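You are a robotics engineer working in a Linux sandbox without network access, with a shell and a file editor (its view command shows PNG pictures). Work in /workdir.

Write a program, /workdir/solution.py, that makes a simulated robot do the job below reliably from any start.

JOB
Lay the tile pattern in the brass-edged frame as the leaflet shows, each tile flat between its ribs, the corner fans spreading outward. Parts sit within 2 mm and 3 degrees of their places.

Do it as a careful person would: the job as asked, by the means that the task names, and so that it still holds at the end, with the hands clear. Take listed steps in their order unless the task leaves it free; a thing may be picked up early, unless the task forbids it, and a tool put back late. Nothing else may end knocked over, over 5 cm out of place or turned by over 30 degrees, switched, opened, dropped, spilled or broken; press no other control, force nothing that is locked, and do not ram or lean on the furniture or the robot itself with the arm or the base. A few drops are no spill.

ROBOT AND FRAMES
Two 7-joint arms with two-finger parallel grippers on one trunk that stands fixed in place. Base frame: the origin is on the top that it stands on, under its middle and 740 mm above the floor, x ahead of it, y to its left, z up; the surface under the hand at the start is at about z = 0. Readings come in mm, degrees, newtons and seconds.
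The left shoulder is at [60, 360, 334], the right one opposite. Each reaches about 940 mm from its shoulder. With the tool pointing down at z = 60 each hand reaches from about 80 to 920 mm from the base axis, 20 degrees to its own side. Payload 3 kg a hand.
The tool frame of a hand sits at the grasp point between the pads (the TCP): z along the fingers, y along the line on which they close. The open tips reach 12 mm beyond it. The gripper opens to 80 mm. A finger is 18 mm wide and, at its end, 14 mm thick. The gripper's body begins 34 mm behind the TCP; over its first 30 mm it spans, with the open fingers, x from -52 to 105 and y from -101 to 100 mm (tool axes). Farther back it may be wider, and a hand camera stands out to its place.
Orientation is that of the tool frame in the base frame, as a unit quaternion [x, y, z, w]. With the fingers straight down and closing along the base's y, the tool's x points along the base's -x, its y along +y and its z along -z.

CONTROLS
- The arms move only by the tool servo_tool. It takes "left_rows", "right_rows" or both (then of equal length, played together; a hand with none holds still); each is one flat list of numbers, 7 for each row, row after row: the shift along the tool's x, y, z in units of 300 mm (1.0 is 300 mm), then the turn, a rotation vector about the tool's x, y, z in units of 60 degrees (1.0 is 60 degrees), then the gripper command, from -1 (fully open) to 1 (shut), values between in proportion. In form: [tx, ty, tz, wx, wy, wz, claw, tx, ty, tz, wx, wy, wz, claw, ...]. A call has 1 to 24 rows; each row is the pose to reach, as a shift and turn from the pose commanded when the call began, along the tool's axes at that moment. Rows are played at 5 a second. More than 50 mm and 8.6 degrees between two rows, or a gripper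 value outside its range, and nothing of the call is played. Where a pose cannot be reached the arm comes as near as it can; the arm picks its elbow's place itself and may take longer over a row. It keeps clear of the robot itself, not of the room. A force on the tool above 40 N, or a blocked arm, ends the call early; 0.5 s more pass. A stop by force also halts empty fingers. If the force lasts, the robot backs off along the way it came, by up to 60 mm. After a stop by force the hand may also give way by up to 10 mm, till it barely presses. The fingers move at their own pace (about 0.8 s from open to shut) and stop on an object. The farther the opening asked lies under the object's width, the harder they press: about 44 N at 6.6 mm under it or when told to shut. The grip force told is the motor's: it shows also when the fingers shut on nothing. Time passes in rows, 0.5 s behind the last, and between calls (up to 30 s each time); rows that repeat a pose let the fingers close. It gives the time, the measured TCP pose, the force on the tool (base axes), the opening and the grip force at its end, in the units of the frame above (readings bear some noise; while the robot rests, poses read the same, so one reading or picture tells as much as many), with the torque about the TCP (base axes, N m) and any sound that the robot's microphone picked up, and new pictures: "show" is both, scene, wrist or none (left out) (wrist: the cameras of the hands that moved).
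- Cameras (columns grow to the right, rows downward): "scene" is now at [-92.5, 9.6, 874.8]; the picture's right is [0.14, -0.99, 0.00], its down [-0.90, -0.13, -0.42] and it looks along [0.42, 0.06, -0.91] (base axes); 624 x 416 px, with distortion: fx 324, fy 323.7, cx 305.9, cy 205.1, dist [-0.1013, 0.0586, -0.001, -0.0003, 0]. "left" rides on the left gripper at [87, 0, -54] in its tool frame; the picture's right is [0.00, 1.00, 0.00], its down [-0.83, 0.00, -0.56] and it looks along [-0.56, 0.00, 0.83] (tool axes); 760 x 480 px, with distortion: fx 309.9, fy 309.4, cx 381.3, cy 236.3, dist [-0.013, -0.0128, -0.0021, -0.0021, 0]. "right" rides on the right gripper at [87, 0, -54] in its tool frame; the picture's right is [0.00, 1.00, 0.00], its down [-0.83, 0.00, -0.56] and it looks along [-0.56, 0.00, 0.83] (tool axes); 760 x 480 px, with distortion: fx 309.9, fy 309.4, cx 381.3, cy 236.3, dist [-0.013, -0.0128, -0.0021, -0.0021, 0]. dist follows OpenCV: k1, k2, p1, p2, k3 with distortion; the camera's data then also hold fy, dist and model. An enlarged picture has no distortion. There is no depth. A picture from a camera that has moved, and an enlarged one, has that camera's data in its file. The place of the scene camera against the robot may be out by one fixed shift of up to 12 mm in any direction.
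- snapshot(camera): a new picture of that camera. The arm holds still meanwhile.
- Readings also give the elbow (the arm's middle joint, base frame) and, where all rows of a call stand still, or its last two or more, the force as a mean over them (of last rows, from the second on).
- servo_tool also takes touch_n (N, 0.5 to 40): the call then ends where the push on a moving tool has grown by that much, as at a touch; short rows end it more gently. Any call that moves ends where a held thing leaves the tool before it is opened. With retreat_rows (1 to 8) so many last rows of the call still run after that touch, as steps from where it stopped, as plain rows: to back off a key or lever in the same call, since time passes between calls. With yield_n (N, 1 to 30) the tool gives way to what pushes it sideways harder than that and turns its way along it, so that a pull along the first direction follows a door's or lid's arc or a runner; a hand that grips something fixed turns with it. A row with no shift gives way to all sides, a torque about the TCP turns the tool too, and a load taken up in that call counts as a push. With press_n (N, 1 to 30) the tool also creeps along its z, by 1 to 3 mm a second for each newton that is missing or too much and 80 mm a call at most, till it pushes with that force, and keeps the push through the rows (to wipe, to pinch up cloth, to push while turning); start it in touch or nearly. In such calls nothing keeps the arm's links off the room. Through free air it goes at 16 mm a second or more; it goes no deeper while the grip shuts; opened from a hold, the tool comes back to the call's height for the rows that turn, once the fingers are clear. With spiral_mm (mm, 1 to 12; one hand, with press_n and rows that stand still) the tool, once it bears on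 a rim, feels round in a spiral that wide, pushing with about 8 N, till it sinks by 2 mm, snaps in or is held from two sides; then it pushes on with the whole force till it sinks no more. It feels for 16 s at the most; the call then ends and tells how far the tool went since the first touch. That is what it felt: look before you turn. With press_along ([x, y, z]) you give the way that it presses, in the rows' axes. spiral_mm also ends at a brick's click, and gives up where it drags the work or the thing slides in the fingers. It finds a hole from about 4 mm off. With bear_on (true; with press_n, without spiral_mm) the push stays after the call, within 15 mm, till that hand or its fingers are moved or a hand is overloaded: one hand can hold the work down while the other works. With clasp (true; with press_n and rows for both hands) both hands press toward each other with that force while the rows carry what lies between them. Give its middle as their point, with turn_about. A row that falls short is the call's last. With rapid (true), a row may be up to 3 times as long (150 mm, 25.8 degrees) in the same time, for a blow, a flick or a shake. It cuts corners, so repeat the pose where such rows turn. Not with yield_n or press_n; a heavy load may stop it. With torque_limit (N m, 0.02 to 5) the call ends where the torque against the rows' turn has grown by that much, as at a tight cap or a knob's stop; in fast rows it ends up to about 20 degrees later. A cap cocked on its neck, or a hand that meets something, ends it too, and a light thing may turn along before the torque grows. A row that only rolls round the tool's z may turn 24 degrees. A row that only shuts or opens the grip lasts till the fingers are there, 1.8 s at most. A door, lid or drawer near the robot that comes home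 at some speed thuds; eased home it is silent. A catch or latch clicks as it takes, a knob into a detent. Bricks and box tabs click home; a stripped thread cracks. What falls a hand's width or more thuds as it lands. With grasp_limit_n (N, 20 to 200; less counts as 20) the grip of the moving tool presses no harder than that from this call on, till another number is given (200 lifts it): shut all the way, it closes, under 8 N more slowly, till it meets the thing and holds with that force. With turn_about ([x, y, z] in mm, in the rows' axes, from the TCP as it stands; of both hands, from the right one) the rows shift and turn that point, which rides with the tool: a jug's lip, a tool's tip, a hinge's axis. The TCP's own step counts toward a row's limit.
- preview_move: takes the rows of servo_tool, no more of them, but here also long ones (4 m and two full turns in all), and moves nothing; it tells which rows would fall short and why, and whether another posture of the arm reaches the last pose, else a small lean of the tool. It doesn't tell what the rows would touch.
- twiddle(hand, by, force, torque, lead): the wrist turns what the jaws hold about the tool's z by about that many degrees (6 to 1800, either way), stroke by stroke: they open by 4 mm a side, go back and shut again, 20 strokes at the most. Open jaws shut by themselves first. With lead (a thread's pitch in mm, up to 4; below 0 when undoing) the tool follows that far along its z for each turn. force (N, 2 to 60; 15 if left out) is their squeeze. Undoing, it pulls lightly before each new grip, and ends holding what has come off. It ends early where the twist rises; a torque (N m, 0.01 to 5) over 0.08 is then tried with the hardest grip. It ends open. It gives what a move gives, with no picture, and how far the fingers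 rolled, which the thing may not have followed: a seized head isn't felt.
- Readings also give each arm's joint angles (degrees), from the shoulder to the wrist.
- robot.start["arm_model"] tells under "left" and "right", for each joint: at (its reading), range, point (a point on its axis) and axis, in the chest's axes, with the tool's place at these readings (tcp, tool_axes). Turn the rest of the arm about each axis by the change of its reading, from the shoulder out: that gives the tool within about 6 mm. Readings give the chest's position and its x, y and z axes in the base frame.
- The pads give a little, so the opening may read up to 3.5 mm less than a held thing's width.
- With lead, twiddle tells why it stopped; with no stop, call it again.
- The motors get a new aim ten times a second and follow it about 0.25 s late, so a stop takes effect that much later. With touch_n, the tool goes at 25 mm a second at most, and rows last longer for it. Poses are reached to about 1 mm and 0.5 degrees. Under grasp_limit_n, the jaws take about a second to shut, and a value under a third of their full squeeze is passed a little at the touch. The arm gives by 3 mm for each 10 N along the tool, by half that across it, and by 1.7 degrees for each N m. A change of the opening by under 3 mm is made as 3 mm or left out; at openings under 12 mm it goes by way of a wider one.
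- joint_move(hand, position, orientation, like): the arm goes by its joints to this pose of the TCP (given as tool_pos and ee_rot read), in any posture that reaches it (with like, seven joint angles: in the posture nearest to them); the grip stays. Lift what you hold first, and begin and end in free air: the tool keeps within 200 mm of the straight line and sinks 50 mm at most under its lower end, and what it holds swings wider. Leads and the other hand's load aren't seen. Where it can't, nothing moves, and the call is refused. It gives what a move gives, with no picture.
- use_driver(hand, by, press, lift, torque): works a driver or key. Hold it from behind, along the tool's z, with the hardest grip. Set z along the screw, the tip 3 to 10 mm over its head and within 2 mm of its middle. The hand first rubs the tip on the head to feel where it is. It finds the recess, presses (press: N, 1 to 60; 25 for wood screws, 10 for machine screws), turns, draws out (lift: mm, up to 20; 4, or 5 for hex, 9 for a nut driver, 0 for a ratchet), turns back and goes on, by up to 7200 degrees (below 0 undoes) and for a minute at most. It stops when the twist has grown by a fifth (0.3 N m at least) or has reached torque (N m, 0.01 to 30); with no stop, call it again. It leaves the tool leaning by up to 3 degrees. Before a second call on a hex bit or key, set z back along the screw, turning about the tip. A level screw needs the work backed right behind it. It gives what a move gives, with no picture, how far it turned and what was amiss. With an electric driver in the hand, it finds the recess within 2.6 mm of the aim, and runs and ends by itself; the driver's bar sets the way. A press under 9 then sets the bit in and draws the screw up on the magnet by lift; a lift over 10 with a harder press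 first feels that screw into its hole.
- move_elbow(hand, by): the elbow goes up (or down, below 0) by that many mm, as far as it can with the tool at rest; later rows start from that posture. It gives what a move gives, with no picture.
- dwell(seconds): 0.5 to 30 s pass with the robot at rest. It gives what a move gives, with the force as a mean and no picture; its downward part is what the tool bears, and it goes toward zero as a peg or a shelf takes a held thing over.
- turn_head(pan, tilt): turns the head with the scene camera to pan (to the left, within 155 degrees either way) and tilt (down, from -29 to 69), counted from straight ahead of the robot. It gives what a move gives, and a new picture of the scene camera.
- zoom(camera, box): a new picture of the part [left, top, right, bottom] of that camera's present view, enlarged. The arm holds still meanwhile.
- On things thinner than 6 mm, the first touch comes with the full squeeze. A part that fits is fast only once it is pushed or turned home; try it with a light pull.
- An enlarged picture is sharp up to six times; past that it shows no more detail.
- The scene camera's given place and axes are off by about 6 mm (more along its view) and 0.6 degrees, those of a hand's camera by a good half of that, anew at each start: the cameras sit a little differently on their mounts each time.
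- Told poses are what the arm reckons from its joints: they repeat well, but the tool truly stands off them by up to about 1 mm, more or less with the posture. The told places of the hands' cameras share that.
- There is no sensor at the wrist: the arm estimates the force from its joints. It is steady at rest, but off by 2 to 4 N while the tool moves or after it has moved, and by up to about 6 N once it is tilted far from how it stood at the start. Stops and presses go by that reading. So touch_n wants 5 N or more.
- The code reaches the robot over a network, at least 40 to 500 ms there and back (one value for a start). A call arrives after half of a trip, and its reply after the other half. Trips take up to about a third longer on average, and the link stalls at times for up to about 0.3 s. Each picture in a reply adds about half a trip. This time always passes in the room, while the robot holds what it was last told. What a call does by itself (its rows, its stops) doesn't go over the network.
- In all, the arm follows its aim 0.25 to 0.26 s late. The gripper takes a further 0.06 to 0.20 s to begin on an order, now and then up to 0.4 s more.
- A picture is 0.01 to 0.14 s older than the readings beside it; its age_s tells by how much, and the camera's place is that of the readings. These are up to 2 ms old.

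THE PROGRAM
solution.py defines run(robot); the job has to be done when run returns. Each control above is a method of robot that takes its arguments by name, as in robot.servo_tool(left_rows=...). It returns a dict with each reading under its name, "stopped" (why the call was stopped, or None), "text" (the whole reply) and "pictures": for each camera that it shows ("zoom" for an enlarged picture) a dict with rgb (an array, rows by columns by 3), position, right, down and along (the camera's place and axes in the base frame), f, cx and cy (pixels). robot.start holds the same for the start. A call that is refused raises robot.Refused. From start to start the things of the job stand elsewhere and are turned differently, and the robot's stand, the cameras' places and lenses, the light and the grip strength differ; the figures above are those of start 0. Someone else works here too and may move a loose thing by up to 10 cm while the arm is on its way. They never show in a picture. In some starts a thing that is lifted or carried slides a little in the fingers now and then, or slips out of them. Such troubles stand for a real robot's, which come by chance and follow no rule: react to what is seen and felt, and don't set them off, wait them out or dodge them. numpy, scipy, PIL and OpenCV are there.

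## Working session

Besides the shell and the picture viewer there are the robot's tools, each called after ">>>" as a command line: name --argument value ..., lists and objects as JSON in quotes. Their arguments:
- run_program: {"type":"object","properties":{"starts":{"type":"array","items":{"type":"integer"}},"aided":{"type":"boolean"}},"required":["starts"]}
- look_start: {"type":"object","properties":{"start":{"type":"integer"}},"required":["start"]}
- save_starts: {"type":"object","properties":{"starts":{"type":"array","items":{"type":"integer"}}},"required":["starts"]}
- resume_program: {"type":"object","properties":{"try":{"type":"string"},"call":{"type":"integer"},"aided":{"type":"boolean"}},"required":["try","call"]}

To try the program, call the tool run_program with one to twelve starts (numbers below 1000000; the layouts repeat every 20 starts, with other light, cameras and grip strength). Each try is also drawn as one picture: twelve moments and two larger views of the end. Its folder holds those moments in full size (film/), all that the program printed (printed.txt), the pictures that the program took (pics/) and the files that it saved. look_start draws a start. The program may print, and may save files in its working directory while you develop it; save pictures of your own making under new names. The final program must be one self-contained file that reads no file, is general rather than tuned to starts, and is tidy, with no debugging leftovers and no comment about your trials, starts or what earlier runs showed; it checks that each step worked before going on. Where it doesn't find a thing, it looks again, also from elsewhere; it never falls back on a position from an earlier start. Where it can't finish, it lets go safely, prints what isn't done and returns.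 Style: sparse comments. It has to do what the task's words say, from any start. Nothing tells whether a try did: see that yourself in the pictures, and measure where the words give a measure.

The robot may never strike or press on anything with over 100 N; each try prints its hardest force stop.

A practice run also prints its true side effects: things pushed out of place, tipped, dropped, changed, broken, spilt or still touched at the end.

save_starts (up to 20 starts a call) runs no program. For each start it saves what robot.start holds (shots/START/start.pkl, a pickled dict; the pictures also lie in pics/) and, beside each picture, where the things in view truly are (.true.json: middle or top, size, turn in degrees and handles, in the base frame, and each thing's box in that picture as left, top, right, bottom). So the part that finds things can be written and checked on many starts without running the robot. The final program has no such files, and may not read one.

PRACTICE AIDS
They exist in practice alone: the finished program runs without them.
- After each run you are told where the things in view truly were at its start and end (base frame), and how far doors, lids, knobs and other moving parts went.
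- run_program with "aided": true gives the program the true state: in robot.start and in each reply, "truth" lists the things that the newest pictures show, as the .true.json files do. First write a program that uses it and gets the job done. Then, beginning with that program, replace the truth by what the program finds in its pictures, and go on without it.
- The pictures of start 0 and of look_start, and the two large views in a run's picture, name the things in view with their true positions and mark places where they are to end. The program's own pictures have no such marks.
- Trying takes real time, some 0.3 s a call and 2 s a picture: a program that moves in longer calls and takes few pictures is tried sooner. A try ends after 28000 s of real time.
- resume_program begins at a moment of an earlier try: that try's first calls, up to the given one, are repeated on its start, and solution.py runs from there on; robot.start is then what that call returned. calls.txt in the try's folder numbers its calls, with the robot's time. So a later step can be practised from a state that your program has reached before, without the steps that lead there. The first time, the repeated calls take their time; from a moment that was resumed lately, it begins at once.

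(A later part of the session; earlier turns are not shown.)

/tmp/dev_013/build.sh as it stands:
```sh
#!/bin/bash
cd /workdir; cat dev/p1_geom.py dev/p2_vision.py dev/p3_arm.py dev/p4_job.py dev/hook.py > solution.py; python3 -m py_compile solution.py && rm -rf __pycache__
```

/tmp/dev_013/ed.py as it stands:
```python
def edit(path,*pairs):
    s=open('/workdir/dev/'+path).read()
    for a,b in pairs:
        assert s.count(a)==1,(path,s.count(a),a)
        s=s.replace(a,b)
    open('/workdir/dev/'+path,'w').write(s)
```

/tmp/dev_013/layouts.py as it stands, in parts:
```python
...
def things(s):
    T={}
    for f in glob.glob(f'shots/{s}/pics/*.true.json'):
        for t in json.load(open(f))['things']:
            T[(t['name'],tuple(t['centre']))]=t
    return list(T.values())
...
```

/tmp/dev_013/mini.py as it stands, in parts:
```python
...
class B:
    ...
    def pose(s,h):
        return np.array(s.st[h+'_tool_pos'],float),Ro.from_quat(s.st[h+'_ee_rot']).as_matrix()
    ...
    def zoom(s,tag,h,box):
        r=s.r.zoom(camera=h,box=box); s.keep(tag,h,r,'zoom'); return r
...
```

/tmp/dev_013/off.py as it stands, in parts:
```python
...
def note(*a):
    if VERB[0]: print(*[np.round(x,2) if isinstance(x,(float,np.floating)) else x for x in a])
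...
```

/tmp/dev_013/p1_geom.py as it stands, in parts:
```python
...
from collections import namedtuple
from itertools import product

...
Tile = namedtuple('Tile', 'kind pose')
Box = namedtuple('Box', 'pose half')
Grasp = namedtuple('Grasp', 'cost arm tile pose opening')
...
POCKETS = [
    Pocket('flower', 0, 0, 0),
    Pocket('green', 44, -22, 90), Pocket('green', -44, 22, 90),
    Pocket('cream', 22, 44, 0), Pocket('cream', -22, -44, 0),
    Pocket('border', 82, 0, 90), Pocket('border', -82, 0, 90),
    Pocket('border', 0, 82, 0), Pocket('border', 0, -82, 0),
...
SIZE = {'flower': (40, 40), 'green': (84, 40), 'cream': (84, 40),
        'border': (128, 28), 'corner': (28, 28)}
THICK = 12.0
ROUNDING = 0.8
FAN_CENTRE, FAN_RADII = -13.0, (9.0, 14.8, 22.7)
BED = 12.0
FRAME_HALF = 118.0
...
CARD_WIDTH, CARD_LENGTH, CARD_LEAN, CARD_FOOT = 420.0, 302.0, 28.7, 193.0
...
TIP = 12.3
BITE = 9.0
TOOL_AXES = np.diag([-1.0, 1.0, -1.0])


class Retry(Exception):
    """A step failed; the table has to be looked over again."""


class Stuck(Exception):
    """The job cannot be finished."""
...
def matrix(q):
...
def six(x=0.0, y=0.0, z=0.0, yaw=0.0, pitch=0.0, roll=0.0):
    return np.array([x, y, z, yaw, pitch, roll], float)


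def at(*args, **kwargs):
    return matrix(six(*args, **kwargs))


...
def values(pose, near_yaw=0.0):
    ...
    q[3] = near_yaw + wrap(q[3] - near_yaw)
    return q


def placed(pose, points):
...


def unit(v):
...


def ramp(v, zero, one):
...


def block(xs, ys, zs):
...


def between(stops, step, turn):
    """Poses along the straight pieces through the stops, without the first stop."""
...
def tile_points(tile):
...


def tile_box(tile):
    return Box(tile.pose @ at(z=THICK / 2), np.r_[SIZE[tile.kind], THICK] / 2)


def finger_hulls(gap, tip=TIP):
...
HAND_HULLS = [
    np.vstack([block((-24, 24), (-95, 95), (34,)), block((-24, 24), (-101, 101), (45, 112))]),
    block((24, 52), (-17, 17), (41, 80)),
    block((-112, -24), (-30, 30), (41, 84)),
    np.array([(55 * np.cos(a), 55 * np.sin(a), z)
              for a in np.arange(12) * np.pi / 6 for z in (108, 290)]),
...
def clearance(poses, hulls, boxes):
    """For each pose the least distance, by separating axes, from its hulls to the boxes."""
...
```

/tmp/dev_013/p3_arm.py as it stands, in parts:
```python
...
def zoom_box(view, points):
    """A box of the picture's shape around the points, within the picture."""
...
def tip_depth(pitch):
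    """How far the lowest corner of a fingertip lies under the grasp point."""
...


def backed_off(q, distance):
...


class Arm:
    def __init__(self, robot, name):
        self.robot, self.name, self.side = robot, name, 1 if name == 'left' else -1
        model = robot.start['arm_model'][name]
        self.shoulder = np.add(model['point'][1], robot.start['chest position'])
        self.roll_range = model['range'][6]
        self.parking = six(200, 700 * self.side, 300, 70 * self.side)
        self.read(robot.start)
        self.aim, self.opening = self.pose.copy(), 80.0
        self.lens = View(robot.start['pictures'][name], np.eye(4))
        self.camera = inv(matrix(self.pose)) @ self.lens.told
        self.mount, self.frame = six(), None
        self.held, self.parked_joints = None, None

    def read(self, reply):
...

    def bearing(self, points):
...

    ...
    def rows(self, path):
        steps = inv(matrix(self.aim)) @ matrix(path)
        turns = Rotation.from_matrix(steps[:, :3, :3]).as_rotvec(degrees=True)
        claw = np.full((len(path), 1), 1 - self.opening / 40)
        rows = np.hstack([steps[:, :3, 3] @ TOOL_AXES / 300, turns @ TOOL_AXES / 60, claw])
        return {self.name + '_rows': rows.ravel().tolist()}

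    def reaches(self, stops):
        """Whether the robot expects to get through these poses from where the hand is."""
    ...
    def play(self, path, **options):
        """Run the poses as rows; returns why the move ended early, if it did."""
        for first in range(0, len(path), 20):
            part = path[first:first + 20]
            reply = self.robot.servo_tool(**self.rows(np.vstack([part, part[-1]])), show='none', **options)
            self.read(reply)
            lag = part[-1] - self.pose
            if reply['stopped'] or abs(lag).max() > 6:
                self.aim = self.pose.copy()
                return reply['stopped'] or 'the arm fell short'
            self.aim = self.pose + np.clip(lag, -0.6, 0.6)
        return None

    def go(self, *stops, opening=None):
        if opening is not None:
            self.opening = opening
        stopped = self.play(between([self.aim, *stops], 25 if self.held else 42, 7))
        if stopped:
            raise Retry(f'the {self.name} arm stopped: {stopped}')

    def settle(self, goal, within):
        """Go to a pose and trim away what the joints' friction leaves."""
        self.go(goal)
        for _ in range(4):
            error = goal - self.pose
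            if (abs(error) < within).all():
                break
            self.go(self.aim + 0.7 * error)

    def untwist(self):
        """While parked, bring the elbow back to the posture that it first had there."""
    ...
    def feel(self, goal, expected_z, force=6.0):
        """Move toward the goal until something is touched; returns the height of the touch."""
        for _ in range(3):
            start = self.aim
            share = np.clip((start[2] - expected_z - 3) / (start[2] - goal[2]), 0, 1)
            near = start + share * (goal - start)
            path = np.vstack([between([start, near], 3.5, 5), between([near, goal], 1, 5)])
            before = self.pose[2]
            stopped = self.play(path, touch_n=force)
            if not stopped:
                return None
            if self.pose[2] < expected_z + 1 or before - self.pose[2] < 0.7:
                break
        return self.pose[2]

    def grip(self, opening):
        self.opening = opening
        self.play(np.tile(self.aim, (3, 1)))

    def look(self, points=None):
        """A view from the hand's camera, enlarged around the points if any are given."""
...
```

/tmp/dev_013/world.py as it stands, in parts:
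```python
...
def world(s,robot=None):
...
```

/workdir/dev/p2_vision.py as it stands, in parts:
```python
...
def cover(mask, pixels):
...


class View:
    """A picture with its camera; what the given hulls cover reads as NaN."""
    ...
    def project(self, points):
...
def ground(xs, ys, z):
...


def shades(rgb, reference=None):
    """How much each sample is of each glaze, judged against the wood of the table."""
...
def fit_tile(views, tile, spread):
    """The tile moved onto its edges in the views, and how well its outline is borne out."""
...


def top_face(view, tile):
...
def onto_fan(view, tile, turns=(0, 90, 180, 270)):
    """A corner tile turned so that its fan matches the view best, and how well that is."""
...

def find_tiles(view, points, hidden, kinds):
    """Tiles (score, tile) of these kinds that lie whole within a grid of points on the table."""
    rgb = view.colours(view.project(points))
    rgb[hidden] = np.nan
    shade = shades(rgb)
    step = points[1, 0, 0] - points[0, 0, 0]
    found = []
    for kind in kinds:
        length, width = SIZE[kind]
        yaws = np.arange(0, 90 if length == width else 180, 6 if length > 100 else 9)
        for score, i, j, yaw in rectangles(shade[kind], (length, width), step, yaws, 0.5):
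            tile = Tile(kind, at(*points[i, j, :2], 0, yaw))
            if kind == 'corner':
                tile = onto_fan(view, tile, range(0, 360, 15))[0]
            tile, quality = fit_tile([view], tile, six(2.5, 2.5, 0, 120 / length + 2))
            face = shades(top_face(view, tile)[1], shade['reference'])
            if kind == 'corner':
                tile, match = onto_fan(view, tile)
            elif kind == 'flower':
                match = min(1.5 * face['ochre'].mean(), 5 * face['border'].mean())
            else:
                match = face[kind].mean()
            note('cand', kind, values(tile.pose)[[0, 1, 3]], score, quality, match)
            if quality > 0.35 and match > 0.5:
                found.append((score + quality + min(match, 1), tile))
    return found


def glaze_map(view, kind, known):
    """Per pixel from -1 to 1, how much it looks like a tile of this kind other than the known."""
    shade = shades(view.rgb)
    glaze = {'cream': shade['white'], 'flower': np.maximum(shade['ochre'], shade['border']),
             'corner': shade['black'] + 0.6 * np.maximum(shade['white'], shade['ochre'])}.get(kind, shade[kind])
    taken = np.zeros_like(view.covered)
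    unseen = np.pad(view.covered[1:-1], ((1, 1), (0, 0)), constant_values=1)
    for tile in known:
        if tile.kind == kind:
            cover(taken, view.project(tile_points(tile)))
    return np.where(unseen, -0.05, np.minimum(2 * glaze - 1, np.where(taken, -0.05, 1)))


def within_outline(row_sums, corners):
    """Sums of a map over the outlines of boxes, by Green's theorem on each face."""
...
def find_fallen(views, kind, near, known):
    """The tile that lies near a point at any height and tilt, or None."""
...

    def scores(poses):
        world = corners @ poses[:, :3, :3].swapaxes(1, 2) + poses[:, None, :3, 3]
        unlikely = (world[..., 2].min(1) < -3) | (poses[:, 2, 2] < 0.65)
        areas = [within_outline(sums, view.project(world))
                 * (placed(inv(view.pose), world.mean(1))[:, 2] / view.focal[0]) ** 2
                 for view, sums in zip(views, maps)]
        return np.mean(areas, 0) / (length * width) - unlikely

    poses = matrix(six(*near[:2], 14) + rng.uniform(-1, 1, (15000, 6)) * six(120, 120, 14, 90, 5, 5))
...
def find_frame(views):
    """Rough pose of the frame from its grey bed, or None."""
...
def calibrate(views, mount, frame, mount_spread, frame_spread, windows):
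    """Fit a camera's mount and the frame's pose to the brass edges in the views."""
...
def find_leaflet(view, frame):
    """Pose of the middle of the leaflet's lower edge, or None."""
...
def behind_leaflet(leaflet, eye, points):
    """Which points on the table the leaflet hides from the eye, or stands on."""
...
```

View /workdir/dev/a.png

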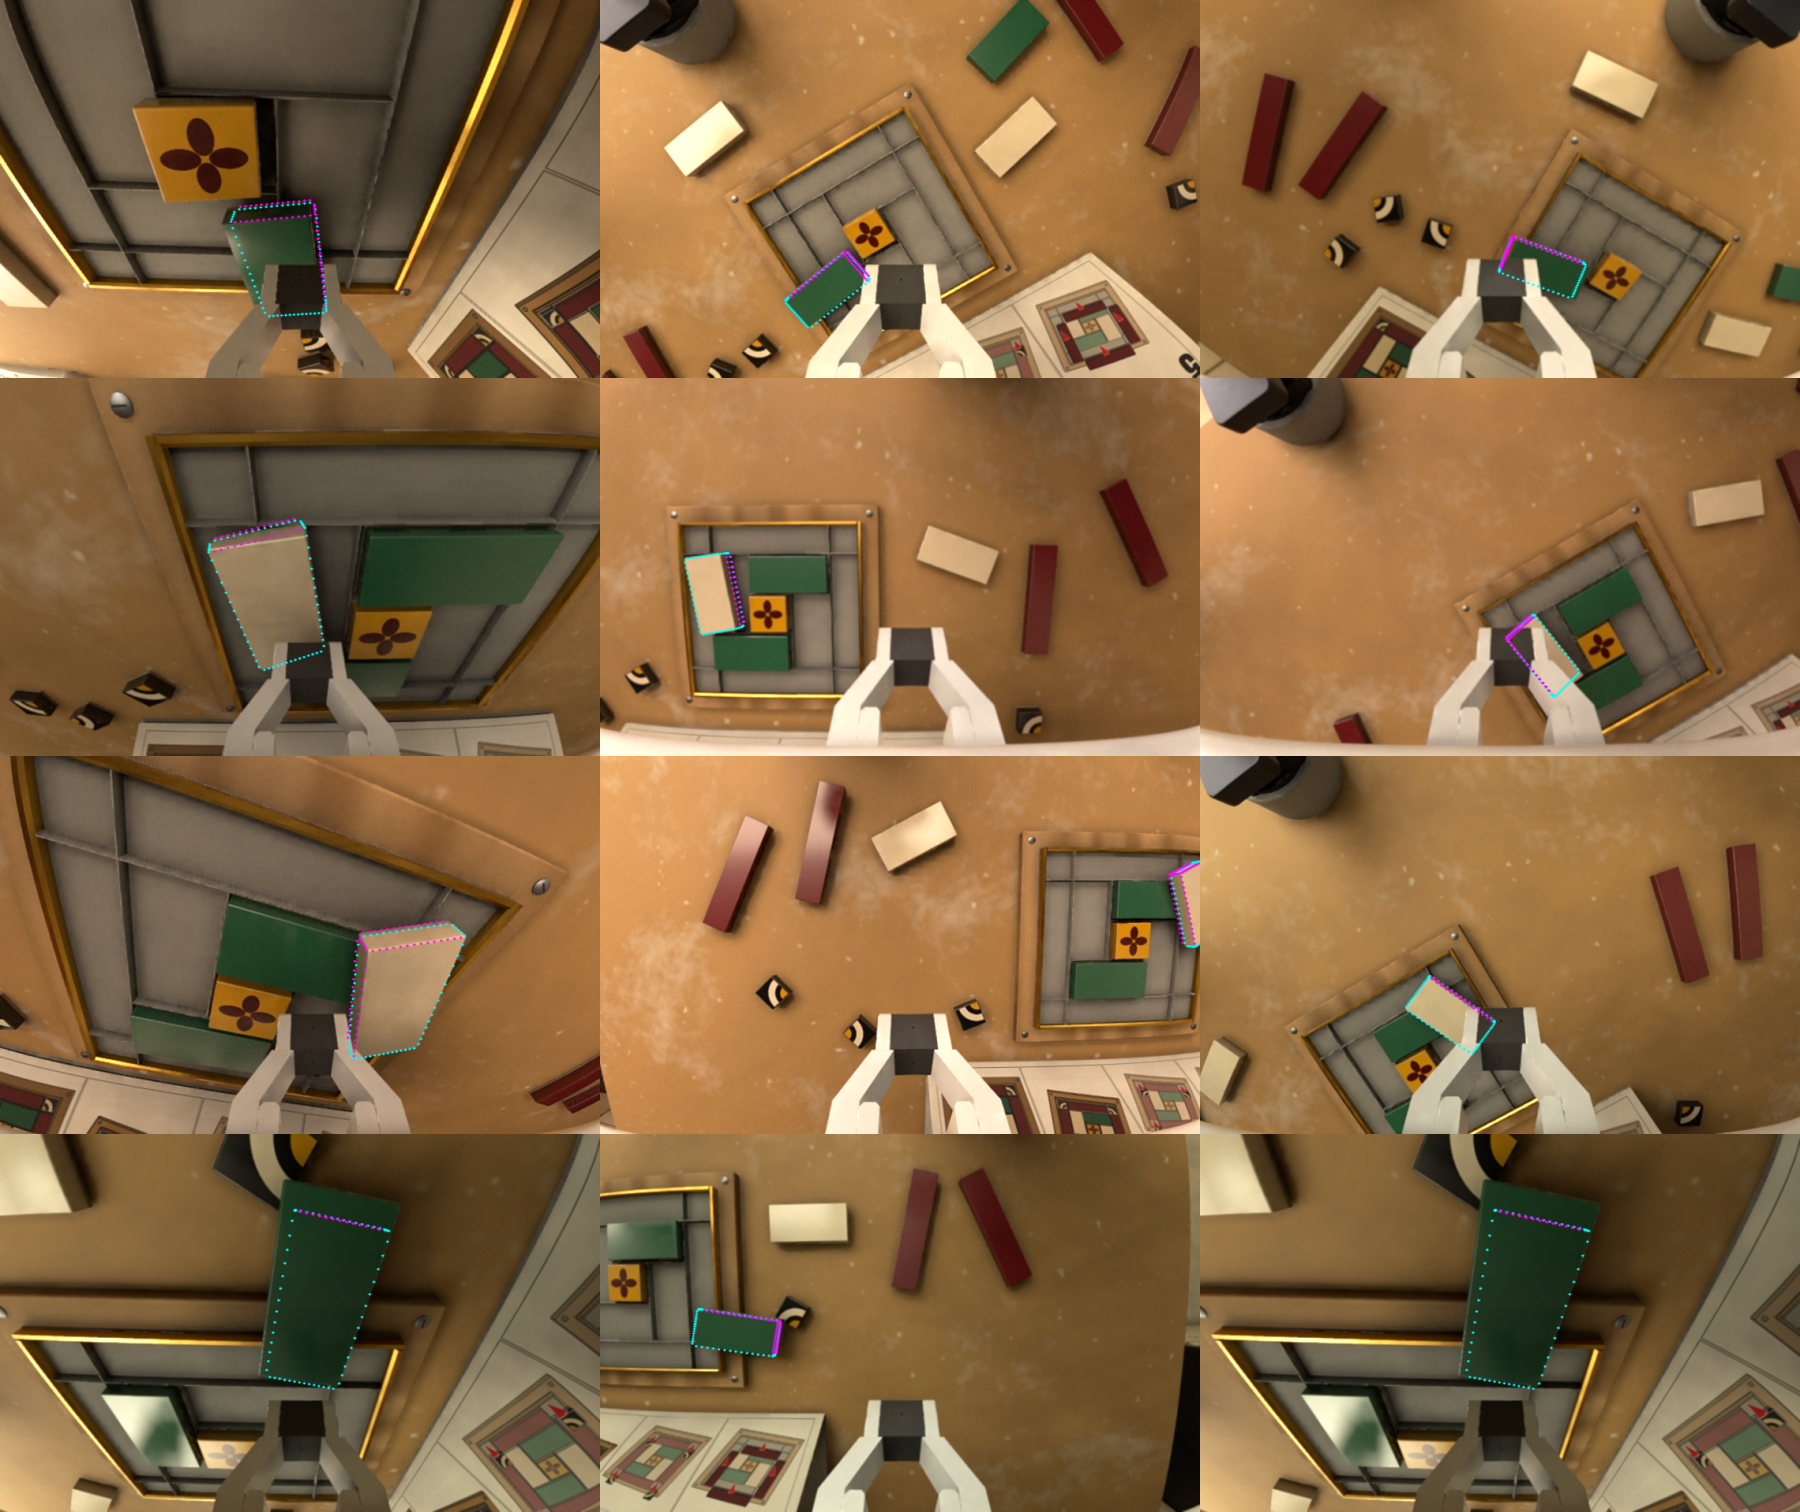

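```bash
cd /workdir; cat > /tmp/e.py <<'E'
exec(open('/workdir/dev/ed.py').read())
edit('p1_geom.py',
("from itertools import product","from itertools import islice, product"),
('''def tile_box(tile):''','''def is_flat(tile):
    """Whether a tile lies on the bare table."""
    return abs(tile_points(tile)[::2, 2]).max() < 3


def flattened(tile):
    x, y, _, yaw = values(tile.pose)[:4]
    return Tile(tile.kind, at(x, y, 0, yaw))


def tile_box(tile):'''),
('"""A step failed; the table has to be looked over again."""','"""A step failed, but the job can go on."""'))
edit('p2_vision.py',
('''def glaze_map(view, kind, known):
    """Per pixel from -1 to 1, how much it looks like a tile of this kind other than the known."""''',
'''def glaze_map(view, kind, known):
    """Per pixel from -1 to 1, how much it looks like such a tile; known hulls do not count."""'''),
('''    for tile in known:
        if tile.kind == kind:
            cover(taken, view.project(tile_points(tile)))
''','''    for hull in known:
        cover(taken, view.project(hull))
'''),
('''        unlikely = (world[..., 2].min(1) < -3) | (poses[:, 2, 2] < 0.65)
        areas = [within_outline(sums, view.project(world))
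                 * (placed(inv(view.pose), world.mean(1))[:, 2] / view.focal[0]) ** 2
                 for view, sums in zip(views, maps)]
        return np.mean(areas, 0) / (length * width) - unlikely
''','''        unlikely = (abs(world[..., 2].min(1) - 14) > 17) | (poses[:, 2, 2] < 0.65)
        areas = [within_outline(sums, view.project(world)) for view, sums in zip(views, maps)]
        return np.where(unlikely, -1, np.mean(np.array(areas).T / expected, 1))
'''),
('''
    def scores(poses):''','''    expected = [length * width * (view.focal[0] / norm(view.pose[:3, 3] - (*near[:2], 24))) ** 2
                for view in views]

    def scores(poses):'''),
('''def find_tiles(''','''def likeness(view, tile, reference):
    """How well the view shows this tile's top face where it is thought to be."""
    if tile.kind == 'corner':
        return onto_fan(view, tile, (0,))[1]
    face = shades(top_face(view, tile)[1], reference)
    if tile.kind == 'flower':
        return min(1, 1.5 * face['ochre'].mean(), 5 * face['border'].mean())
    return face[tile.kind].mean()


def find_tiles('''),
('''            face = shades(top_face(view, tile)[1], shade['reference'])
            if kind == 'corner':
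                tile, match = onto_fan(view, tile)
            elif kind == 'flower':
                match = min(1.5 * face['ochre'].mean(), 5 * face['border'].mean())
            else:
                match = face[kind].mean()
''','''            if kind == 'corner':
                tile = onto_fan(view, tile)[0]
            match = likeness(view, tile, shade['reference'])
'''),
("score + quality + min(match, 1)","score + quality + match"))
edit('p3_arm.py',
("self.held, self.parked_joints = None, None","self.held, self.parked_joints, self.trail = None, None, []"),
('''        claw = np.full(''','''        for k in range(1, len(turns)):
            if norm(turns[k] - turns[k - 1]) > 180:
                turns[k] -= 360 * unit(turns[k])
        claw = np.full('''),
('''            part = path[first:first + 20]
            reply = self.robot.servo_tool(**self.rows(np.vstack([part, part[-1]])), show='none', **options)
            self.read(reply)
            lag = part[-1] - self.pose
''','''            part = path[first:first + 20]
            rows = self.rows(np.vstack([between([self.aim, part[0]], 45, 7.5), part[1:], part[-1]]))
            reply = self.robot.servo_tool(**rows, show='none', **options)
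            self.read(reply)
            lag = part[-1] - self.pose
'''),
('''    def go(self, *stops, opening=None):
        if opening is not None:
            self.opening = opening
        stopped = self.play(between([self.aim, *stops], 25 if self.held else 42, 7))
''','''    def go(self, *stops, **options):
        stopped = self.play(between([self.aim, *stops], 25 if self.held else 42, 7), **options)
'''),
('''        """Go to a pose and trim away what the joints' friction leaves."""
        self.go(goal)
''','''        """Go warily to a pose and trim away what the joints' friction leaves."""
        self.go(goal, touch_n=15)
'''),
("between([near, goal], 1, 5)])","between([near, goal], 0.8, 5)])"),
('''    def grip(self, opening):''','''    def rub(self, stops, force):
        """Slide the fingertips through the stops while they press down."""
        down = -matrix(self.aim)[2, :3] @ TOOL_AXES
        self.play(between([self.aim, *stops], 2.5, 2), press_n=force, press_along=down.tolist())

    def rise(self, height):
        if self.pose[2] < height:
            self.go(backed_off(self.aim, height - self.pose[2]))

    def grip(self, opening):'''))
E
python3 /tmp/e.py; cat > dev/p4_job.py <<'E'

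# The job

class Job:
    def __init__(self, robot):
        self.robot = robot
        self.arms = [Arm(robot, 'left'), Arm(robot, 'right')]
        self.head, self.head_mount = None, six()
        self.frame, self.leaflet = None, None
        self.loose, self.laid, self.confirmed = [], [], []
        self.lost_at, self.stuck_in, self.failed = None, None, []

    # Getting about

    def card(self):
        return Box(self.leaflet @ at(pitch=CARD_LEAN) @ at(2, 0, CARD_LENGTH / 2),
                   (2, CARD_WIDTH / 2, CARD_LENGTH / 2))

    def room(self):
        """The leaflet, its foot and the counter behind it."""
        return [self.card(),
                Box(self.leaflet @ at(CARD_FOOT / 2, 0, 3), (CARD_FOOT / 2, CARD_WIDTH / 2, 3)),
                Box(matrix(self.frame) @ at(555, 0, 290), (200, 1500, 30))]

    def own_body(self):
        bases = [Box(at(arm.shoulder[0] - 20, arm.shoulder[1], 200), (95, 100, 200)) for arm in self.arms]
        return bases + [Box(at(z=450), (45, 45, 450))]

    def seated(self, pocket, frame):
        return Tile(pocket.kind, matrix(frame) @ at(pocket.x, pocket.y, BED, pocket.yaw))

    def known_tiles(self):
        return self.loose + [self.seated(pocket, self.frame) for pocket in self.laid]

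    def on_table(self, without=None):
        boxes = [tile_box(tile) for tile in self.known_tiles() if tile is not without]
        return boxes + [Box(matrix(self.frame) @ at(z=5), (FRAME_HALF, FRAME_HALF, 5)),
                        Box(matrix(self.frame) @ at(z=9), (101, 101, 9))]

    def routes(self, arm, start, goal):
        """Ever longer lists of stops from start to goal, within reach and clear of the room."""
        hulls = HAND_HULLS + finger_hulls(50) + ([tile_points(arm.held)] if arm.held else [])
        boxes = self.room() + self.own_body()
        ends = clearance(matrix([start, goal]), hulls, boxes)
        least_slack = min(8, arm.slack([start, goal])) - 1
        rng = np.random.default_rng(0)
        options = [[start, goal]]
        for count in (1, 2) * 250:
            shares = np.sort(rng.uniform(-0.3, 1.3, (count, 3)).clip(0, 1), 0)
            vias = start + shares[:, [0, 0, 1, 2, 2, 2]] * (goal - start)
            vias[:, :2] += rng.normal(0, rng.uniform(20, 170), (count, 2))
            options.append([start, *vias, goal])
        lengths = [norm(np.diff(stops, axis=0) * (1, 1, 1, 3, 3, 3), axis=1).sum() for stops in options]
        shortest = 0
        for k in np.argsort(lengths):
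            path = between(options[k], 15, 8)
            if lengths[k] < shortest or arm.slack(path) < least_slack:
                continue
            wanted = np.min([ends[0] + 0.1 * norm(path - start, axis=1),
                             ends[1] + 0.1 * norm(path - goal, axis=1)], 0).clip(None, 20) - 1
            if all((clearance(matrix(path[n::4]), hulls, boxes) > wanted[n::4]).all()
                   for n in range(min(4, len(path)))):
                shortest = lengths[k] + 90
                yield options[k][1:]

    def way(self, arm, start, goal, before=(), after=()):
        """A route that the robot confirms along with the moves before and after it, or None."""
        return next((stops for stops in islice(self.routes(arm, start, goal), 3)
                     if arm.reaches([*before, *stops, *after])), None)

    def follow(self, arm, stops):
        arm.trail += [arm.aim, *stops[:-1]]
        arm.go(*stops)

    def travel(self, arm, goal):
        """Move to the goal, if need be after going back some of the way that the arm came."""
        while (stops := self.way(arm, arm.aim, goal)) is None:
            if not arm.trail:
                raise Retry(f'no free way for the {arm.name} arm')
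            note('back', arm.name, arm.trail[-1])
            arm.go(arm.trail.pop())
        self.follow(arm, stops)

    def park(self, *arms):
        for arm in arms:
            if abs(arm.pose - arm.parking).max() > 10:
                self.travel(arm, arm.parking)
                arm.trail = []
                arm.untwist()

    def make_way_for(self, arm):
        self.park(*[other for other in self.arms if other is not arm])

    def look_from(self, arm, q):
        """A view with shut fingers from this pose, or None if the hand cannot go there."""
        if arm.slack(q) < 0 or clearance(matrix(q), HAND_HULLS + finger_hulls(0), self.room())[0] < 15:
            return None
        self.make_way_for(arm)
        stops = self.way(arm, arm.aim, q)
        if stops is None:
            return None
        arm.opening = 0
        self.follow(arm, stops)
        return arm.look()

    # Finding things

    def scene(self, points):
        self.head.pose = self.head.told @ matrix(self.head_mount)
        picture = self.robot.zoom(camera='scene', box=zoom_box(self.head, points))['pictures']['zoom']
        return View(picture, matrix(self.head_mount))

    def frame_view(self, half):
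        return self.scene(placed(matrix(self.frame), block((-half, half), (-half, half), (0, BED + THICK))))

    def prepare(self):
        for arm in self.arms:
            arm.opening = 0
            drawn_back = six(400, arm.pose[1], max(arm.pose[2], 320))
            arm.go(drawn_back, six(380, 480 * arm.side, 300, 30 * arm.side), arm.parking)
            arm.untwist()
            note('parked', arm.joints)
        for pan, tilt in ((0, 65), (0, 55), (25, 62), (-25, 62)):
            self.head = View(self.robot.turn_head(pan=pan, tilt=tilt)['pictures']['scene'], np.eye(4))
            self.frame = find_frame([self.head])
            self.leaflet = None if self.frame is None else find_leaflet(self.head, self.frame)
            if self.leaflet is not None:
                break
        else:
            raise Stuck('the frame and its leaflet were not found')
        close_up = self.frame_view(200)
        self.frame = rough = calibrate([close_up], six(), self.frame, six(), six(10, 10, 0, 3), (6, 5, 3, 2))[1]
        for arm in self.arms:
            if not (self.calibrate_arm(arm, 0) or self.calibrate_arm(arm, 25)):
                raise Stuck(f'the {arm.name} camera does not make out the brass edge')
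            self.frame = np.mean([a.frame for a in self.arms if a.frame is not None], 0)
            shift = six(*(self.frame - rough)[:3] @ close_up.told[:3, :3])
            self.head_mount = calibrate([close_up], shift, self.frame, six(9, 9, 9, 0.6, 0.6, 0.6),
                                        six(), (6, 4, 3, 2))[0]
            self.head.pose = self.head.told @ matrix(self.head_mount)
            self.update_leaflet(self.head)

    def update_leaflet(self, view):
        leaflet = find_leaflet(view, self.frame)
        if leaflet is not None:
            self.leaflet = leaflet

    def calibrate_arm(self, arm, higher):
        """Learn the camera's mount and the frame's pose and height as this arm reckons them."""
        side = arm.side
        spots = [(0, 0, 160, 0, 25), (-20, 0, 65, 0), (50, -70, 80, 0), (50, 70, 80, 0),
                 (30, 50 * side, 80, -90 * side), (-60, 50 * side, 80, -90 * side),
                 (0, -30 * side, 65, -90 * side), (-60, -70, 80, -180 * side),
                 (-60, 70, 80, -180 * side), (-10, 0, 65, -180 * side)]
        views = [view for spot in spots if (view := self.look_from(arm, self.frame + six(*spot) + six(z=higher)))]
        frame = find_frame(views) if len(views) > 3 else None
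        if frame is None:
            return False
        spreads = six(5, 5, 8, 0.5, 0.5, 0.5), six(10, 10, 0, 3)
        mount, frame, good = calibrate(views, six(), np.r_[frame[:3], self.frame[3:]], *spreads, (8, 6, 4, 3))
        if good:
            above = frame + six(z=55, yaw=-90 * side)
            self.travel(arm, above)
            touch = arm.feel(above - six(z=37), BED + TIP)
            note('bed', arm.name, touch)
            if touch is not None and abs(touch - BED - TIP) < 3:
                frame[2] = touch - BED - TIP
            arm.go(above)
            arm.mount, arm.frame, _ = calibrate(views, mount, frame, *spreads, (2.5, 1.5))
        return good

    def free_pockets(self, kind):
        return [pocket for pocket in POCKETS if pocket.kind == kind and pocket not in self.laid]

    def missing(self):
        """Kinds of which fewer loose tiles are known than the pattern still needs."""
        return [kind for kind in SIZE
                if sum(tile.kind == kind for tile in self.loose) < len(self.free_pockets(kind))]

    def forget(self, tile):
        self.loose = [other for other in self.loose if other is not tile]
        self.lost_at = tile.pose[:3, 3]

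    def scan(self, view, xs, ys):
        points = ground(np.arange(*xs, 2.0), np.arange(*ys, 2.0), 7)
        hidden = behind_leaflet(self.leaflet, view.pose[:3, 3], points)
        hidden |= abs(placed(inv(matrix(self.frame)), points)[..., :2]).max(-1) < 104
        for _, tile in sorted(find_tiles(view, points, hidden, self.missing()), key=lambda f: -f[0]):
            rivals = [other for other in self.loose
                      if clearance(np.eye(4), [tile_points(tile)], [tile_box(flattened(other))])[0] < -4]
            # Glare can make a green tile pass for cream, never the other way round.
            if tile.kind == 'green' and [other.kind for other in rivals] == ['cream']:
                self.forget(rivals.pop())
            if not rivals:
                self.loose.append(tile)

    def survey(self):
        """Find the tiles that lie on the table: by the head's camera, then by the hands'."""
        self.park(*self.arms)
        self.loose = [tile for tile in self.loose if not is_flat(tile)]
        x, y = self.frame[:2]
        self.update_leaflet(self.scene(block((x - 130, x + 350), (y - 300, y + 300), (0,))))
        for ys in ((y - 260, y + 260), (y + 110, y + 660), (y - 660, y - 110)):
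            self.scan(self.scene(block((70, x + 350), ys, (0,))), (40, x + 355), (ys[0] - 60, ys[1] + 60))
        for spot, arm in product(range(5), self.arms):
            s = arm.side
            q = [six(380, 300 * s, 190, 0, 30), six(x + 180, y + 400 * s, 190, 0, 20),
                 six(380, 530 * s, 190, 20 * s, 30), six(300, 90 * s, 190, -30 * s, 30),
                 six(x - 10, y, 190, 0, 25)][spot]
            if self.missing() and (view := self.look_from(arm, q)):
                self.scan(view, (max(40, q[0] - 320), min(x + 355, q[0] + 260)), (q[1] - 340, q[1] + 340))
        self.lost_at = None

    def look_around(self, kind, near):
        """Look for one tile from several sides; it may lie tilted on other things."""
        views = []
        for arm, height in product(sorted(self.arms, key=lambda a: norm(a.pose[:2] - near[:2])), (120, 190)):
            for turn in (0, -60, -120, -180):
                yaw = arm.bearing(near) + (turn + 50) * arm.side
                if len(views) < 4 and (view := self.look_from(arm, six(*near[:2], height, yaw))):
                    views.append(view)
        card = self.card()
        known = [tile_points(tile) for tile in self.known_tiles() if tile.kind == kind]
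        known.append(placed(card.pose, block((-1, 1), (-1, 1), (-1, 1)) * card.half))
        tile = find_fallen(views, kind, near, known) if len(views) > 1 else None
        if tile is not None:
            self.loose.append(flattened(tile) if is_flat(tile) else tile)

    def search(self, kind):
        """Look for a tile where it was lost, then all over the table, then on the frame."""
        near, self.lost_at = self.lost_at, None
        if near is not None:
            self.look_around(kind, near)
        if kind in self.missing():
            self.survey()
        for x, y in ((0, 0), (0, 130), (0, -130)):
            if kind in self.missing():
                self.look_around(kind, placed(matrix(self.frame), (x, y, 0)))

    # Planning

    def effort(self, arm, line, hulls):
        """A cost for a short move of the hand, or None if it is out of reach or not clear."""
        slack = arm.slack(line)
        if slack < 0 or any(other is arm and norm(line[0] - q) < 6 for other, q in self.failed):
            return None
        free = clearance(matrix(line), hulls, self.room()).min()
        if free < 5 or placed(matrix(line[0]), np.vstack(HAND_HULLS))[:, 2].min() < 6:
            return None
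        cramped = ramp(clearance(matrix(line), hulls, self.own_body()).min(), 40, -10)
        return (150 / free + 60 / (slack + 3) + 30 * cramped + norm(line[0, :2] - arm.shoulder[:2]) / 70
                + 2 * (abs(arm.pose[1]) > 650))

    def grasps(self, tile, pitches):
        """The ways to pinch a loose tile that keep the hand clear, with a cost for each."""
        length, width = SIZE[tile.kind]
        around, yaw = self.on_table(tile), values(tile.pose)[3]
        shifts = (0, -2, 2) if length == width else np.array([0, -1, 1, -2, 2]) * length / 12
        fits = list(product((BITE,) if is_flat(tile) else (BITE, 7, 5, 3.5), (10, 6)))
        for turn, pitch, shift in product(range(-360, 361, 90 if length == width else 180), pitches, shifts):
            for bite, play in fits:
                q = values(tile.pose @ at(yaw=turn) @ at(shift, 0, THICK - bite + tip_depth(pitch), 0, pitch),
                           yaw + turn)
                line = np.array([backed_off(q, d) for d in (0, 20, 40, HOVER)])
                hulls = HAND_HULLS + finger_hulls(width + play)
                snug = clearance(matrix(line[:2]), hulls, around).min()
                if snug > (2 if play > 6 else 0.6):
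                    for arm in self.arms:
                        if (effort := self.effort(arm, line, hulls)) is not None:
                            cost = effort + 8 / snug + 10 - play + 3 * (BITE - bite) + 40 * abs(shift) / length
                            yield Grasp(cost + 0.3 * abs(pitch), arm, tile, q, width + play)
                    break

    def placings(self, grasp, pocket):
        """Costs, tile poses and hand poses with which a grasped tile goes into the pocket."""
        arm, tile = grasp.arm, grasp.tile
        for turn in range(0, 360, SYMMETRY[tile.kind]):
            target = self.seated(pocket, arm.frame).pose @ at(yaw=turn)
            q = values(target @ inv(tile.pose) @ matrix(grasp.pose), arm.bearing(target[:3, 3]) - 45 * arm.side)
            q[2] = BED + THICK + TIP
            slack, free = arm.slack(q), clearance(matrix(q), HAND_HULLS, self.room())[0]
            if slack > 0 and free > -2:
                yield 40 / (free + 4) + 60 / (slack + 3) + abs(q[3] - grasp.pose[3]) / 60, target, q

    def direct_plans(self, tiles, pockets):
        return sorted(((grasp.cost + cost, grasp, pocket, target, q)
                       for tile in tiles for grasp in self.grasps(tile, (0,)) for pocket in pockets
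                       for cost, target, q in self.placings(grasp, pocket)), key=lambda plan: plan[0])

    def approach(self, arm, q, goal):
        """Stops to a hover over q, if the arm can also go down to q and on to the goal."""
        if any(other is arm and norm(q - pose) < 6 for other, pose in self.failed):
            return None
        self.make_way_for(arm)
        hover = backed_off(q, HOVER)
        there = self.way(arm, arm.aim, hover, after=[backed_off(q, -12)])
        if there is None:
            self.failed.append((arm, q))
        elif self.way(arm, hover, backed_off(goal, 30), there, [backed_off(goal, -5)]) is not None:
            return there
        return None

    def spare_spots(self, tile, turns):
        """Free places on the table, nearest first, from which this tile could be laid."""
        x, y = self.frame[:2]
        now = values(tile.pose)
        spots = np.array([six(sx, y + sy, 0, now[3] + turn) for sx, sy, turn in
                          product(np.arange(190, x + 70, 25), np.arange(-400, 401, 25), turns)])
        shape = [tile_points(Tile(tile.kind, np.eye(4)))]
        spots = spots[(clearance(matrix(spots), shape, self.on_table(tile) + self.room() + self.own_body()) > 26)
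                      & (norm((spots - now)[:, :2], axis=1) > 25)]
        for spot in sorted(spots, key=lambda s: norm((s - now)[:4]) + norm(s[:2] - (x, y))):
            known, self.loose = self.loose, [other for other in self.loose if other is not tile]
            plans = self.direct_plans([Tile(tile.kind, matrix(spot))], self.free_pockets(tile.kind)[:1])
            self.loose = known
            if plans and plans[0][0] < 28:
                yield spot

    def resting_place(self, arm, tile, q, spots):
        """The first hand pose that puts a tile held at q on one of the spots, or None."""
        yaw, around = values(tile.pose)[3], self.on_table(tile)
        for spot in spots:
            goal = values(matrix(spot) @ inv(tile.pose) @ matrix(q), q[3] + spot[3] - yaw)
            if (arm.slack([goal, backed_off(goal, HOVER)]) > 10
                    and clearance(matrix(goal), HAND_HULLS, self.room() + self.own_body())[0] > 20
                    and clearance(matrix(goal), HAND_HULLS + finger_hulls(52), around)[0] > 5):
                return goal
        return None

    # Handling

    def recognise(self, arm, tile):
        """The tile as the hovering hand's camera sees it."""
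        length, width = SIZE[tile.kind]
        views = [arm.look(placed(tile.pose, block((-length / 2 - 25, length / 2 + 25), (-45, 45), (0, THICK))))]
        seen = fit_tile(views, tile, six(4, 4, 0, 3))[0] if is_flat(tile) else tile
        seen, quality = fit_tile(views, seen, six(1.5, 1.5, 0.3, 1.5))
        note('hover', tile.kind, values(inv(tile.pose) @ seen.pose), quality)
        if quality < (0.33 if is_flat(tile) else 0.2) or (
                tile.kind == 'corner' and norm(onto_fan(views[0], seen)[0].pose - seen.pose) > 0.1):
            raise Retry(f'the {tile.kind} tile is not where it was')
        return seen

    def pick(self, grasp, stops):
        """Take a tile by its sides and measure how it sits in the hand."""
        arm, tile = grasp.arm, grasp.tile
        arm.opening = grasp.opening
        self.follow(arm, stops)
        self.forget(tile)
        seen = self.recognise(arm, tile)
        self.failed.append((arm, grasp.pose))
        q = values(seen.pose @ inv(tile.pose) @ matrix(grasp.pose), grasp.pose[3])
        arm.settle(backed_off(q, 20), six(1, 1, 3, 1, 1.5, 1.5))
        if is_flat(tile):
            table = q[2] - THICK + BITE
            touch = arm.feel(backed_off(q, -9), table)
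            note('table', touch and touch - table)
            if touch is None or abs(touch - table) > 2.5:
                raise Retry('something is in the way of the fingers')
            seen = Tile(tile.kind, at(z=touch - table) @ seen.pose)
            arm.settle(q + six(z=touch - table), six(1.5, 0.8, 0.8, 1, 1, 1))
        elif (touch := arm.feel(q, q[2] + 5)) is not None and touch > q[2] + 3:
            raise Retry('something is in the way of the fingers')
        arm.grip(0)
        if abs(arm.gap - SIZE[tile.kind][1]) > 4:
            arm.grip(grasp.opening)
            raise Retry(f'the fingers missed the {tile.kind} tile')
        self.failed.pop()
        arm.held = centred(Tile(tile.kind, inv(matrix(arm.pose)) @ seen.pose))
        note('grip', arm.gap, values(arm.held.pose))
        if is_flat(tile):
            self.measure(arm, six(0.8, 0.4, 0.2, 0.3))
        arm.go(backed_off(arm.aim, 38))
        if not is_flat(tile):
            self.measure(arm, six(1, 0.3, 1, 0.3, 2))

    def measure(self, arm, spread):
        """Update the held tile's pose from a picture; the spread is in the hand's axes."""
        if abs(arm.gap - SIZE[arm.held.kind][1]) > 4:
            raise Retry(f'the {arm.held.kind} tile slipped out')
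        hand = matrix(arm.pose)
        tile = Tile(arm.held.kind, hand @ arm.held.pose)
        points = tile_points(tile)
        views = [arm.look(points + 9 * np.sign(points - points.mean(0)))]
        if abs(arm.held.pose[0, 1]) > 0.5:
            spread = spread[[1, 0, 2, 3, 5, 4]]
        tile = fit_tile(views, tile, spread)[0]
        tile, quality = fit_tile(views, tile, spread / 3)
        note('held', values(inv(hand) @ tile.pose), quality)
        if quality > 0.3:
            arm.held = centred(Tile(tile.kind, inv(hand) @ tile.pose))
        return quality > 0.3

    def set_down(self, arm, q):
        self.travel(arm, backed_off(q, 38))
        arm.feel(backed_off(q, -6), q[2] + 4)
        tile = flattened(Tile(arm.held.kind, matrix(arm.pose) @ arm.held.pose))
        arm.held = None
        self.loose.append(tile)
        arm.grip(SIZE[tile.kind][1] + 12)
        arm.rise(HOVER)

    def lay(self, arm, pocket, target, yaw):
        """Lower the held tile over its pocket till the fingers or the tile touch, and let go."""
        def hand_for(height):
            return values(target @ at(z=height) @ inv(arm.held.pose), yaw)

        self.travel(arm, hand_for(26))
        if not (self.measure(arm, six(0.1, 0.3, 2, 0.3, 2)) or self.measure(arm, six(4, 0.3, 4, 0.3, 8))):
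            raise Retry(f'the {pocket.kind} tile has shifted in the fingers')
        lowest = max(arm.frame[2] + BED + THICK + TIP, hand_for(0)[2])
        ready = hand_for(max(8, lowest + 3 - hand_for(0)[2]))
        arm.settle(ready, six(0.35, 0.35, 1, 14 / SIZE[pocket.kind][0] + 0.1, 0.7, 0.7))
        note('aim', ready - arm.pose)
        touch = arm.feel(arm.aim - six(z=14), lowest)
        note('down', touch and touch - lowest)
        arm.held, self.lost_at = None, target[:3, 3]
        arm.grip(SIZE[pocket.kind][1] + 8)
        arm.go(arm.aim + six(z=10))
        self.press_home(arm, pocket, six(*target[:2, 3], 0, yaw))

    def press_home(self, arm, pocket, q):
        """Press on a tile, and rub it about if it stands proud, till it is level with the rest."""
        level = arm.frame[2] + BED + THICK + TIP
        over = six(*q[:2], level + 10, q[3])
        arm.go(over)
        arm.grip(0)
        for reach in (2, 4, None):
            touch = arm.feel(over - six(z=14), level + (reach != 2) * 3, 8)
            note('press', touch and touch - level)
            if touch is None or touch < level + 0.75 or reach is None:
                break
            arm.rub([arm.aim + reach * six(*xy) for xy in RUBBING], 7)
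            arm.go(over)
        arm.rise(level + 35)
        if touch is None or abs(touch - level) > 1:
            self.stuck_in = pocket
            raise Retry(f'the {pocket.kind} tile does not lie flat')
        self.laid.append(pocket)
        self.lost_at, self.failed = None, []

    def touches(self, point, shift, pitches):
        """Arms, poses and approaches with which shut fingers press on a point and move by a shift."""
        options = []
        for arm, yaw, pitch in product(self.arms, range(-240, 241, 30), pitches):
            q = six(*point, yaw, pitch) + six(z=tip_depth(pitch))
            line = np.array([q, q + shift / 2, q + shift, backed_off(q, HOVER)])
            if (effort := self.effort(arm, line, HAND_HULLS + finger_hulls(0))) is not None:
                options.append((effort + 0.2 * pitch, arm, q))
        for _, arm, q in sorted(options, key=lambda option: option[0])[:15]:
            if (stops := self.approach(arm, q, q + shift)) is not None:
                yield arm, q, stops

    def drag(self, tile, goal):
        """Slide a tile that cannot be pinched under the fingertips; says if that was possible."""
        shift = six(*goal[:2] - tile.pose[:2, 3])
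        for arm, q, stops in self.touches(placed(tile.pose, (0, 0, THICK)), shift, (0, 20, 40)):
            note('DRAG', tile.kind, arm.name, q, shift)
            arm.opening = 0
            self.follow(arm, stops)
            self.forget(tile)
            arm.go(backed_off(q, 14))
            if arm.feel(backed_off(q, -6), q[2] + 3) is not None:
                arm.rub([arm.aim + shift], 7)
                self.lost_at, self.stuck_in = arm.pose[:3], None
            arm.rise(q[2] + 50)
            return True
        return False

    # The steps

    def misfit(self, tile, pocket):
        """How far a tile's corners are from their places in a pocket, seen from above."""
        place = self.seated(pocket, self.frame).pose
        return min(norm((tile_points(Tile(tile.kind, place @ at(yaw=turn))) - tile_points(tile))[::2, :2],
                        axis=1).max() for turn in range(0, 360, SYMMETRY[tile.kind]))

    def finish_in_place(self, tiles, pockets):
        for tile, pocket in product(tiles, pockets):
            if pocket is not self.stuck_in and self.misfit(tile, pocket) < 4:
                top = placed(self.seated(pocket, self.frame).pose, (0, 0, THICK))
                for arm, q, stops in self.touches(top, six(), (0,)):
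                    note('INPLACE', pocket, arm.name, q)
                    self.follow(arm, stops)
                    self.forget(tile)
                    self.press_home(arm, pocket, q)
                    return True
        return False

    def carry_straight(self, tiles, pockets):
        for cost, grasp, pocket, target, q in self.direct_plans(tiles, pockets)[:60]:
            if (stops := self.approach(grasp.arm, grasp.pose, q)) is not None:
                note('PLAN', pocket, grasp.arm.name, grasp.pose, q[3], cost)
                self.pick(grasp, stops)
                self.lay(grasp.arm, pocket, target, q[3])
                return True
        return False

    def carry_aside(self, tiles, pockets):
        """Move a tile that only a leaning hand can take to a better place."""
        for tile in tiles:
            spots = list(islice(self.spare_spots(tile, (0, -45, 45, -90, 90)), 25))
            for grasp in sorted(self.grasps(tile, (0, 10, -10, 20, -20, 30, 40)), key=lambda g: g.cost)[:25]:
                goal = self.resting_place(grasp.arm, tile, grasp.pose, spots)
                if goal is not None and (stops := self.approach(grasp.arm, grasp.pose, goal)) is not None:
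                    note('RELAY', tile.kind, grasp.arm.name, grasp.pose, goal, grasp.cost)
                    self.pick(grasp, stops)
                    self.set_down(grasp.arm, goal)
                    return True
        return False

    def slide_aside(self, tiles, pockets):
        for tile in tiles:
            now, shape = values(tile.pose), [tile_points(Tile(tile.kind, np.eye(4)))]
            if is_flat(tile):
                boxes = self.on_table(tile) + self.room()
                least = min(2, clearance(tile.pose, shape, boxes)[0])
                goals = (spot for spot in self.spare_spots(tile, (0,))
                         if clearance(matrix(between([now, spot], 8, 8)), shape, boxes).min() >= least)
            else:
                pocket = min(pockets, key=lambda p: self.misfit(tile, p))
                goals = [values(self.seated(pocket, self.frame).pose)]
            if any(self.drag(tile, goal) for goal in islice(goals, 3)):
                return True
        return False

    def advance(self):
        """Do the next thing for the first pocket that is still free."""
        kind = next(pocket.kind for pocket in POCKETS if pocket not in self.laid)
        if kind in self.missing():
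            self.search(kind)
        tiles = [tile for tile in self.loose if tile.kind == kind]
        if not tiles:
            raise Retry(f'no {kind} tile is in sight')
        tiles = [tile for tile in tiles if not is_flat(tile)] or tiles
        for means in (self.finish_in_place, self.carry_straight, self.carry_aside, self.slide_aside):
            if means(tiles, self.free_pockets(kind)):
                return
        self.failed = []
        self.forget(tiles[0])
        raise Retry(f'no way to take a {kind} tile')

    def empty_hands(self):
        """After a mishap: get clear, and put down or note the loss of what was held."""
        for arm in self.arms:
            arm.rise(HOVER)
            if arm.held is None:
                continue
            arm.grip(0)
            tile = Tile(arm.held.kind, matrix(arm.pose) @ arm.held.pose)
            if abs(arm.gap - SIZE[tile.kind][1]) < 4:
                goal = self.resting_place(arm, tile, arm.pose, self.spare_spots(tile, (0, -45, 45)))
                self.set_down(arm, six(*arm.pose[:2], TIP, arm.pose[3]) if goal is None else goal)
                tile = self.loose[-1]
            arm.held = None
            self.forget(tile)

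    def inspect(self):
        """Compare the frame with the pattern; a pocket in doubt is taken up again, once."""
        self.park(*self.arms)
        view = self.frame_view(170)
        reference = shades(view.rgb)['reference']
        for pocket in POCKETS:
            tile = self.seated(pocket, self.frame)
            note('inspect', pocket, likeness(view, tile, reference))
            if pocket not in self.confirmed and likeness(view, tile, reference) < 0.45:
                self.confirmed.append(pocket)
                self.laid.remove(pocket)
                self.lost_at = tile.pose[:3, 3]
        return len(self.laid) == len(POCKETS)

    def work(self):
        self.prepare()
        self.survey()
        idle = 0
        while idle < 14:
            done = len(self.laid)
            try:
                self.empty_hands()
                if done < len(POCKETS):
                    self.advance()
                elif self.inspect():
                    return
            except Retry as trouble:
                note('RETRY', trouble)
                print('Trying again:', trouble)
            idle = 0 if len(self.laid) > done else idle + 1
        raise Stuck('the work makes no headway')

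    def give_up(self, reason):
        left = [pocket.kind for pocket in POCKETS if pocket not in self.laid]
        print(f'Not finished, since {reason}. Still to lay: {", ".join(left) or "nothing"}.')
        try:
            if self.leaflet is not None:
                self.empty_hands()
                self.park(*self.arms)
        except Retry as trouble:
            print('The hands are not parked:', trouble)


def run(robot):
    job = Job(robot)
    try:
        job.work()
    except (Stuck, Retry, robot.Refused) as reason:
        job.give_up(reason)
E
cat > /tmp/e.py <<'E'
exec(open('/workdir/dev/ed.py').read())
edit('p1_geom.py',
("THICK = 12.0\n","SYMMETRY = {'flower': 90, 'green': 180, 'cream': 180, 'border': 180, 'corner': 360}\nTHICK = 12.0\n"),
("BITE = 9.0\n","BITE = 9.0\nHOVER = 62.0\nRUBBING = [(1, 0), (1, 1), (-1, 1), (-1, -1), (1, -1), (1, 0), (0, 0)]\n"),
('''def tile_box(tile):''','''def centred(tile):
    """A tile given in a hand's axes, put square and midway between the pads."""
    turn = 90 * round(values(tile.pose)[3] / 90)
    x, _, z, _, pitch, _ = values(tile.pose @ at(yaw=-turn))
    return Tile(tile.kind, at(x, 0, z, 0, pitch) @ at(yaw=turn))


def tile_box(tile):'''))
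E
python3 /tmp/e.py; python3 -c "import sys;print(sys.version)"; dev/build.sh; OMP_NUM_THREADS=1 timeout 500 python3 dev/t20.py | head -12
```

```text
3.13.15 (main, Aug  5 2026, 12:25:43) [GCC 15.3.0]
2
0 green (199,280,-74) direct 45 r 106 | awk 42 l -74 p40 ; 43 r 106 p0
0 green (123,-53,-84) direct 38 l -84 | awk 35 l -84 p20 ; 36 l -84 p20
0 border (203,367,7) direct 39 r 187 | awk 27 r 187 p-20 ; 28 r 187 p-20
1 green (180,363,-59) direct 46 r 121 | awk 45 r 121 p0 ; 47 r 121 p-10
1 green (131,31,118) direct 41 r 118 | awk 40 r 118 p0 ; 40 l -242 p0
1 green (307,400,161) direct - | awk 15 l -19 p20 ; 18 l -19 p30
1 corner (451,-118,-4) direct - | awk 21 r 86 p-10 ; 21 r 86 p-20
2 green (246,368,-111) direct 36 r 69 | awk 35 r 69 p0 ; 35 r 249 p0
2 corner (546,-102,35) direct 35 r 35 | awk 23 r 35 p-10 ; 24 r 35 p-20
3 corner (619,275,-109) direct - | awk 22 l -109 p-20 ; 24 l -109 p-20
4 corner (571,-195,7) direct - | awk 38 r -83 p40 ; 40 r -83 p40
```

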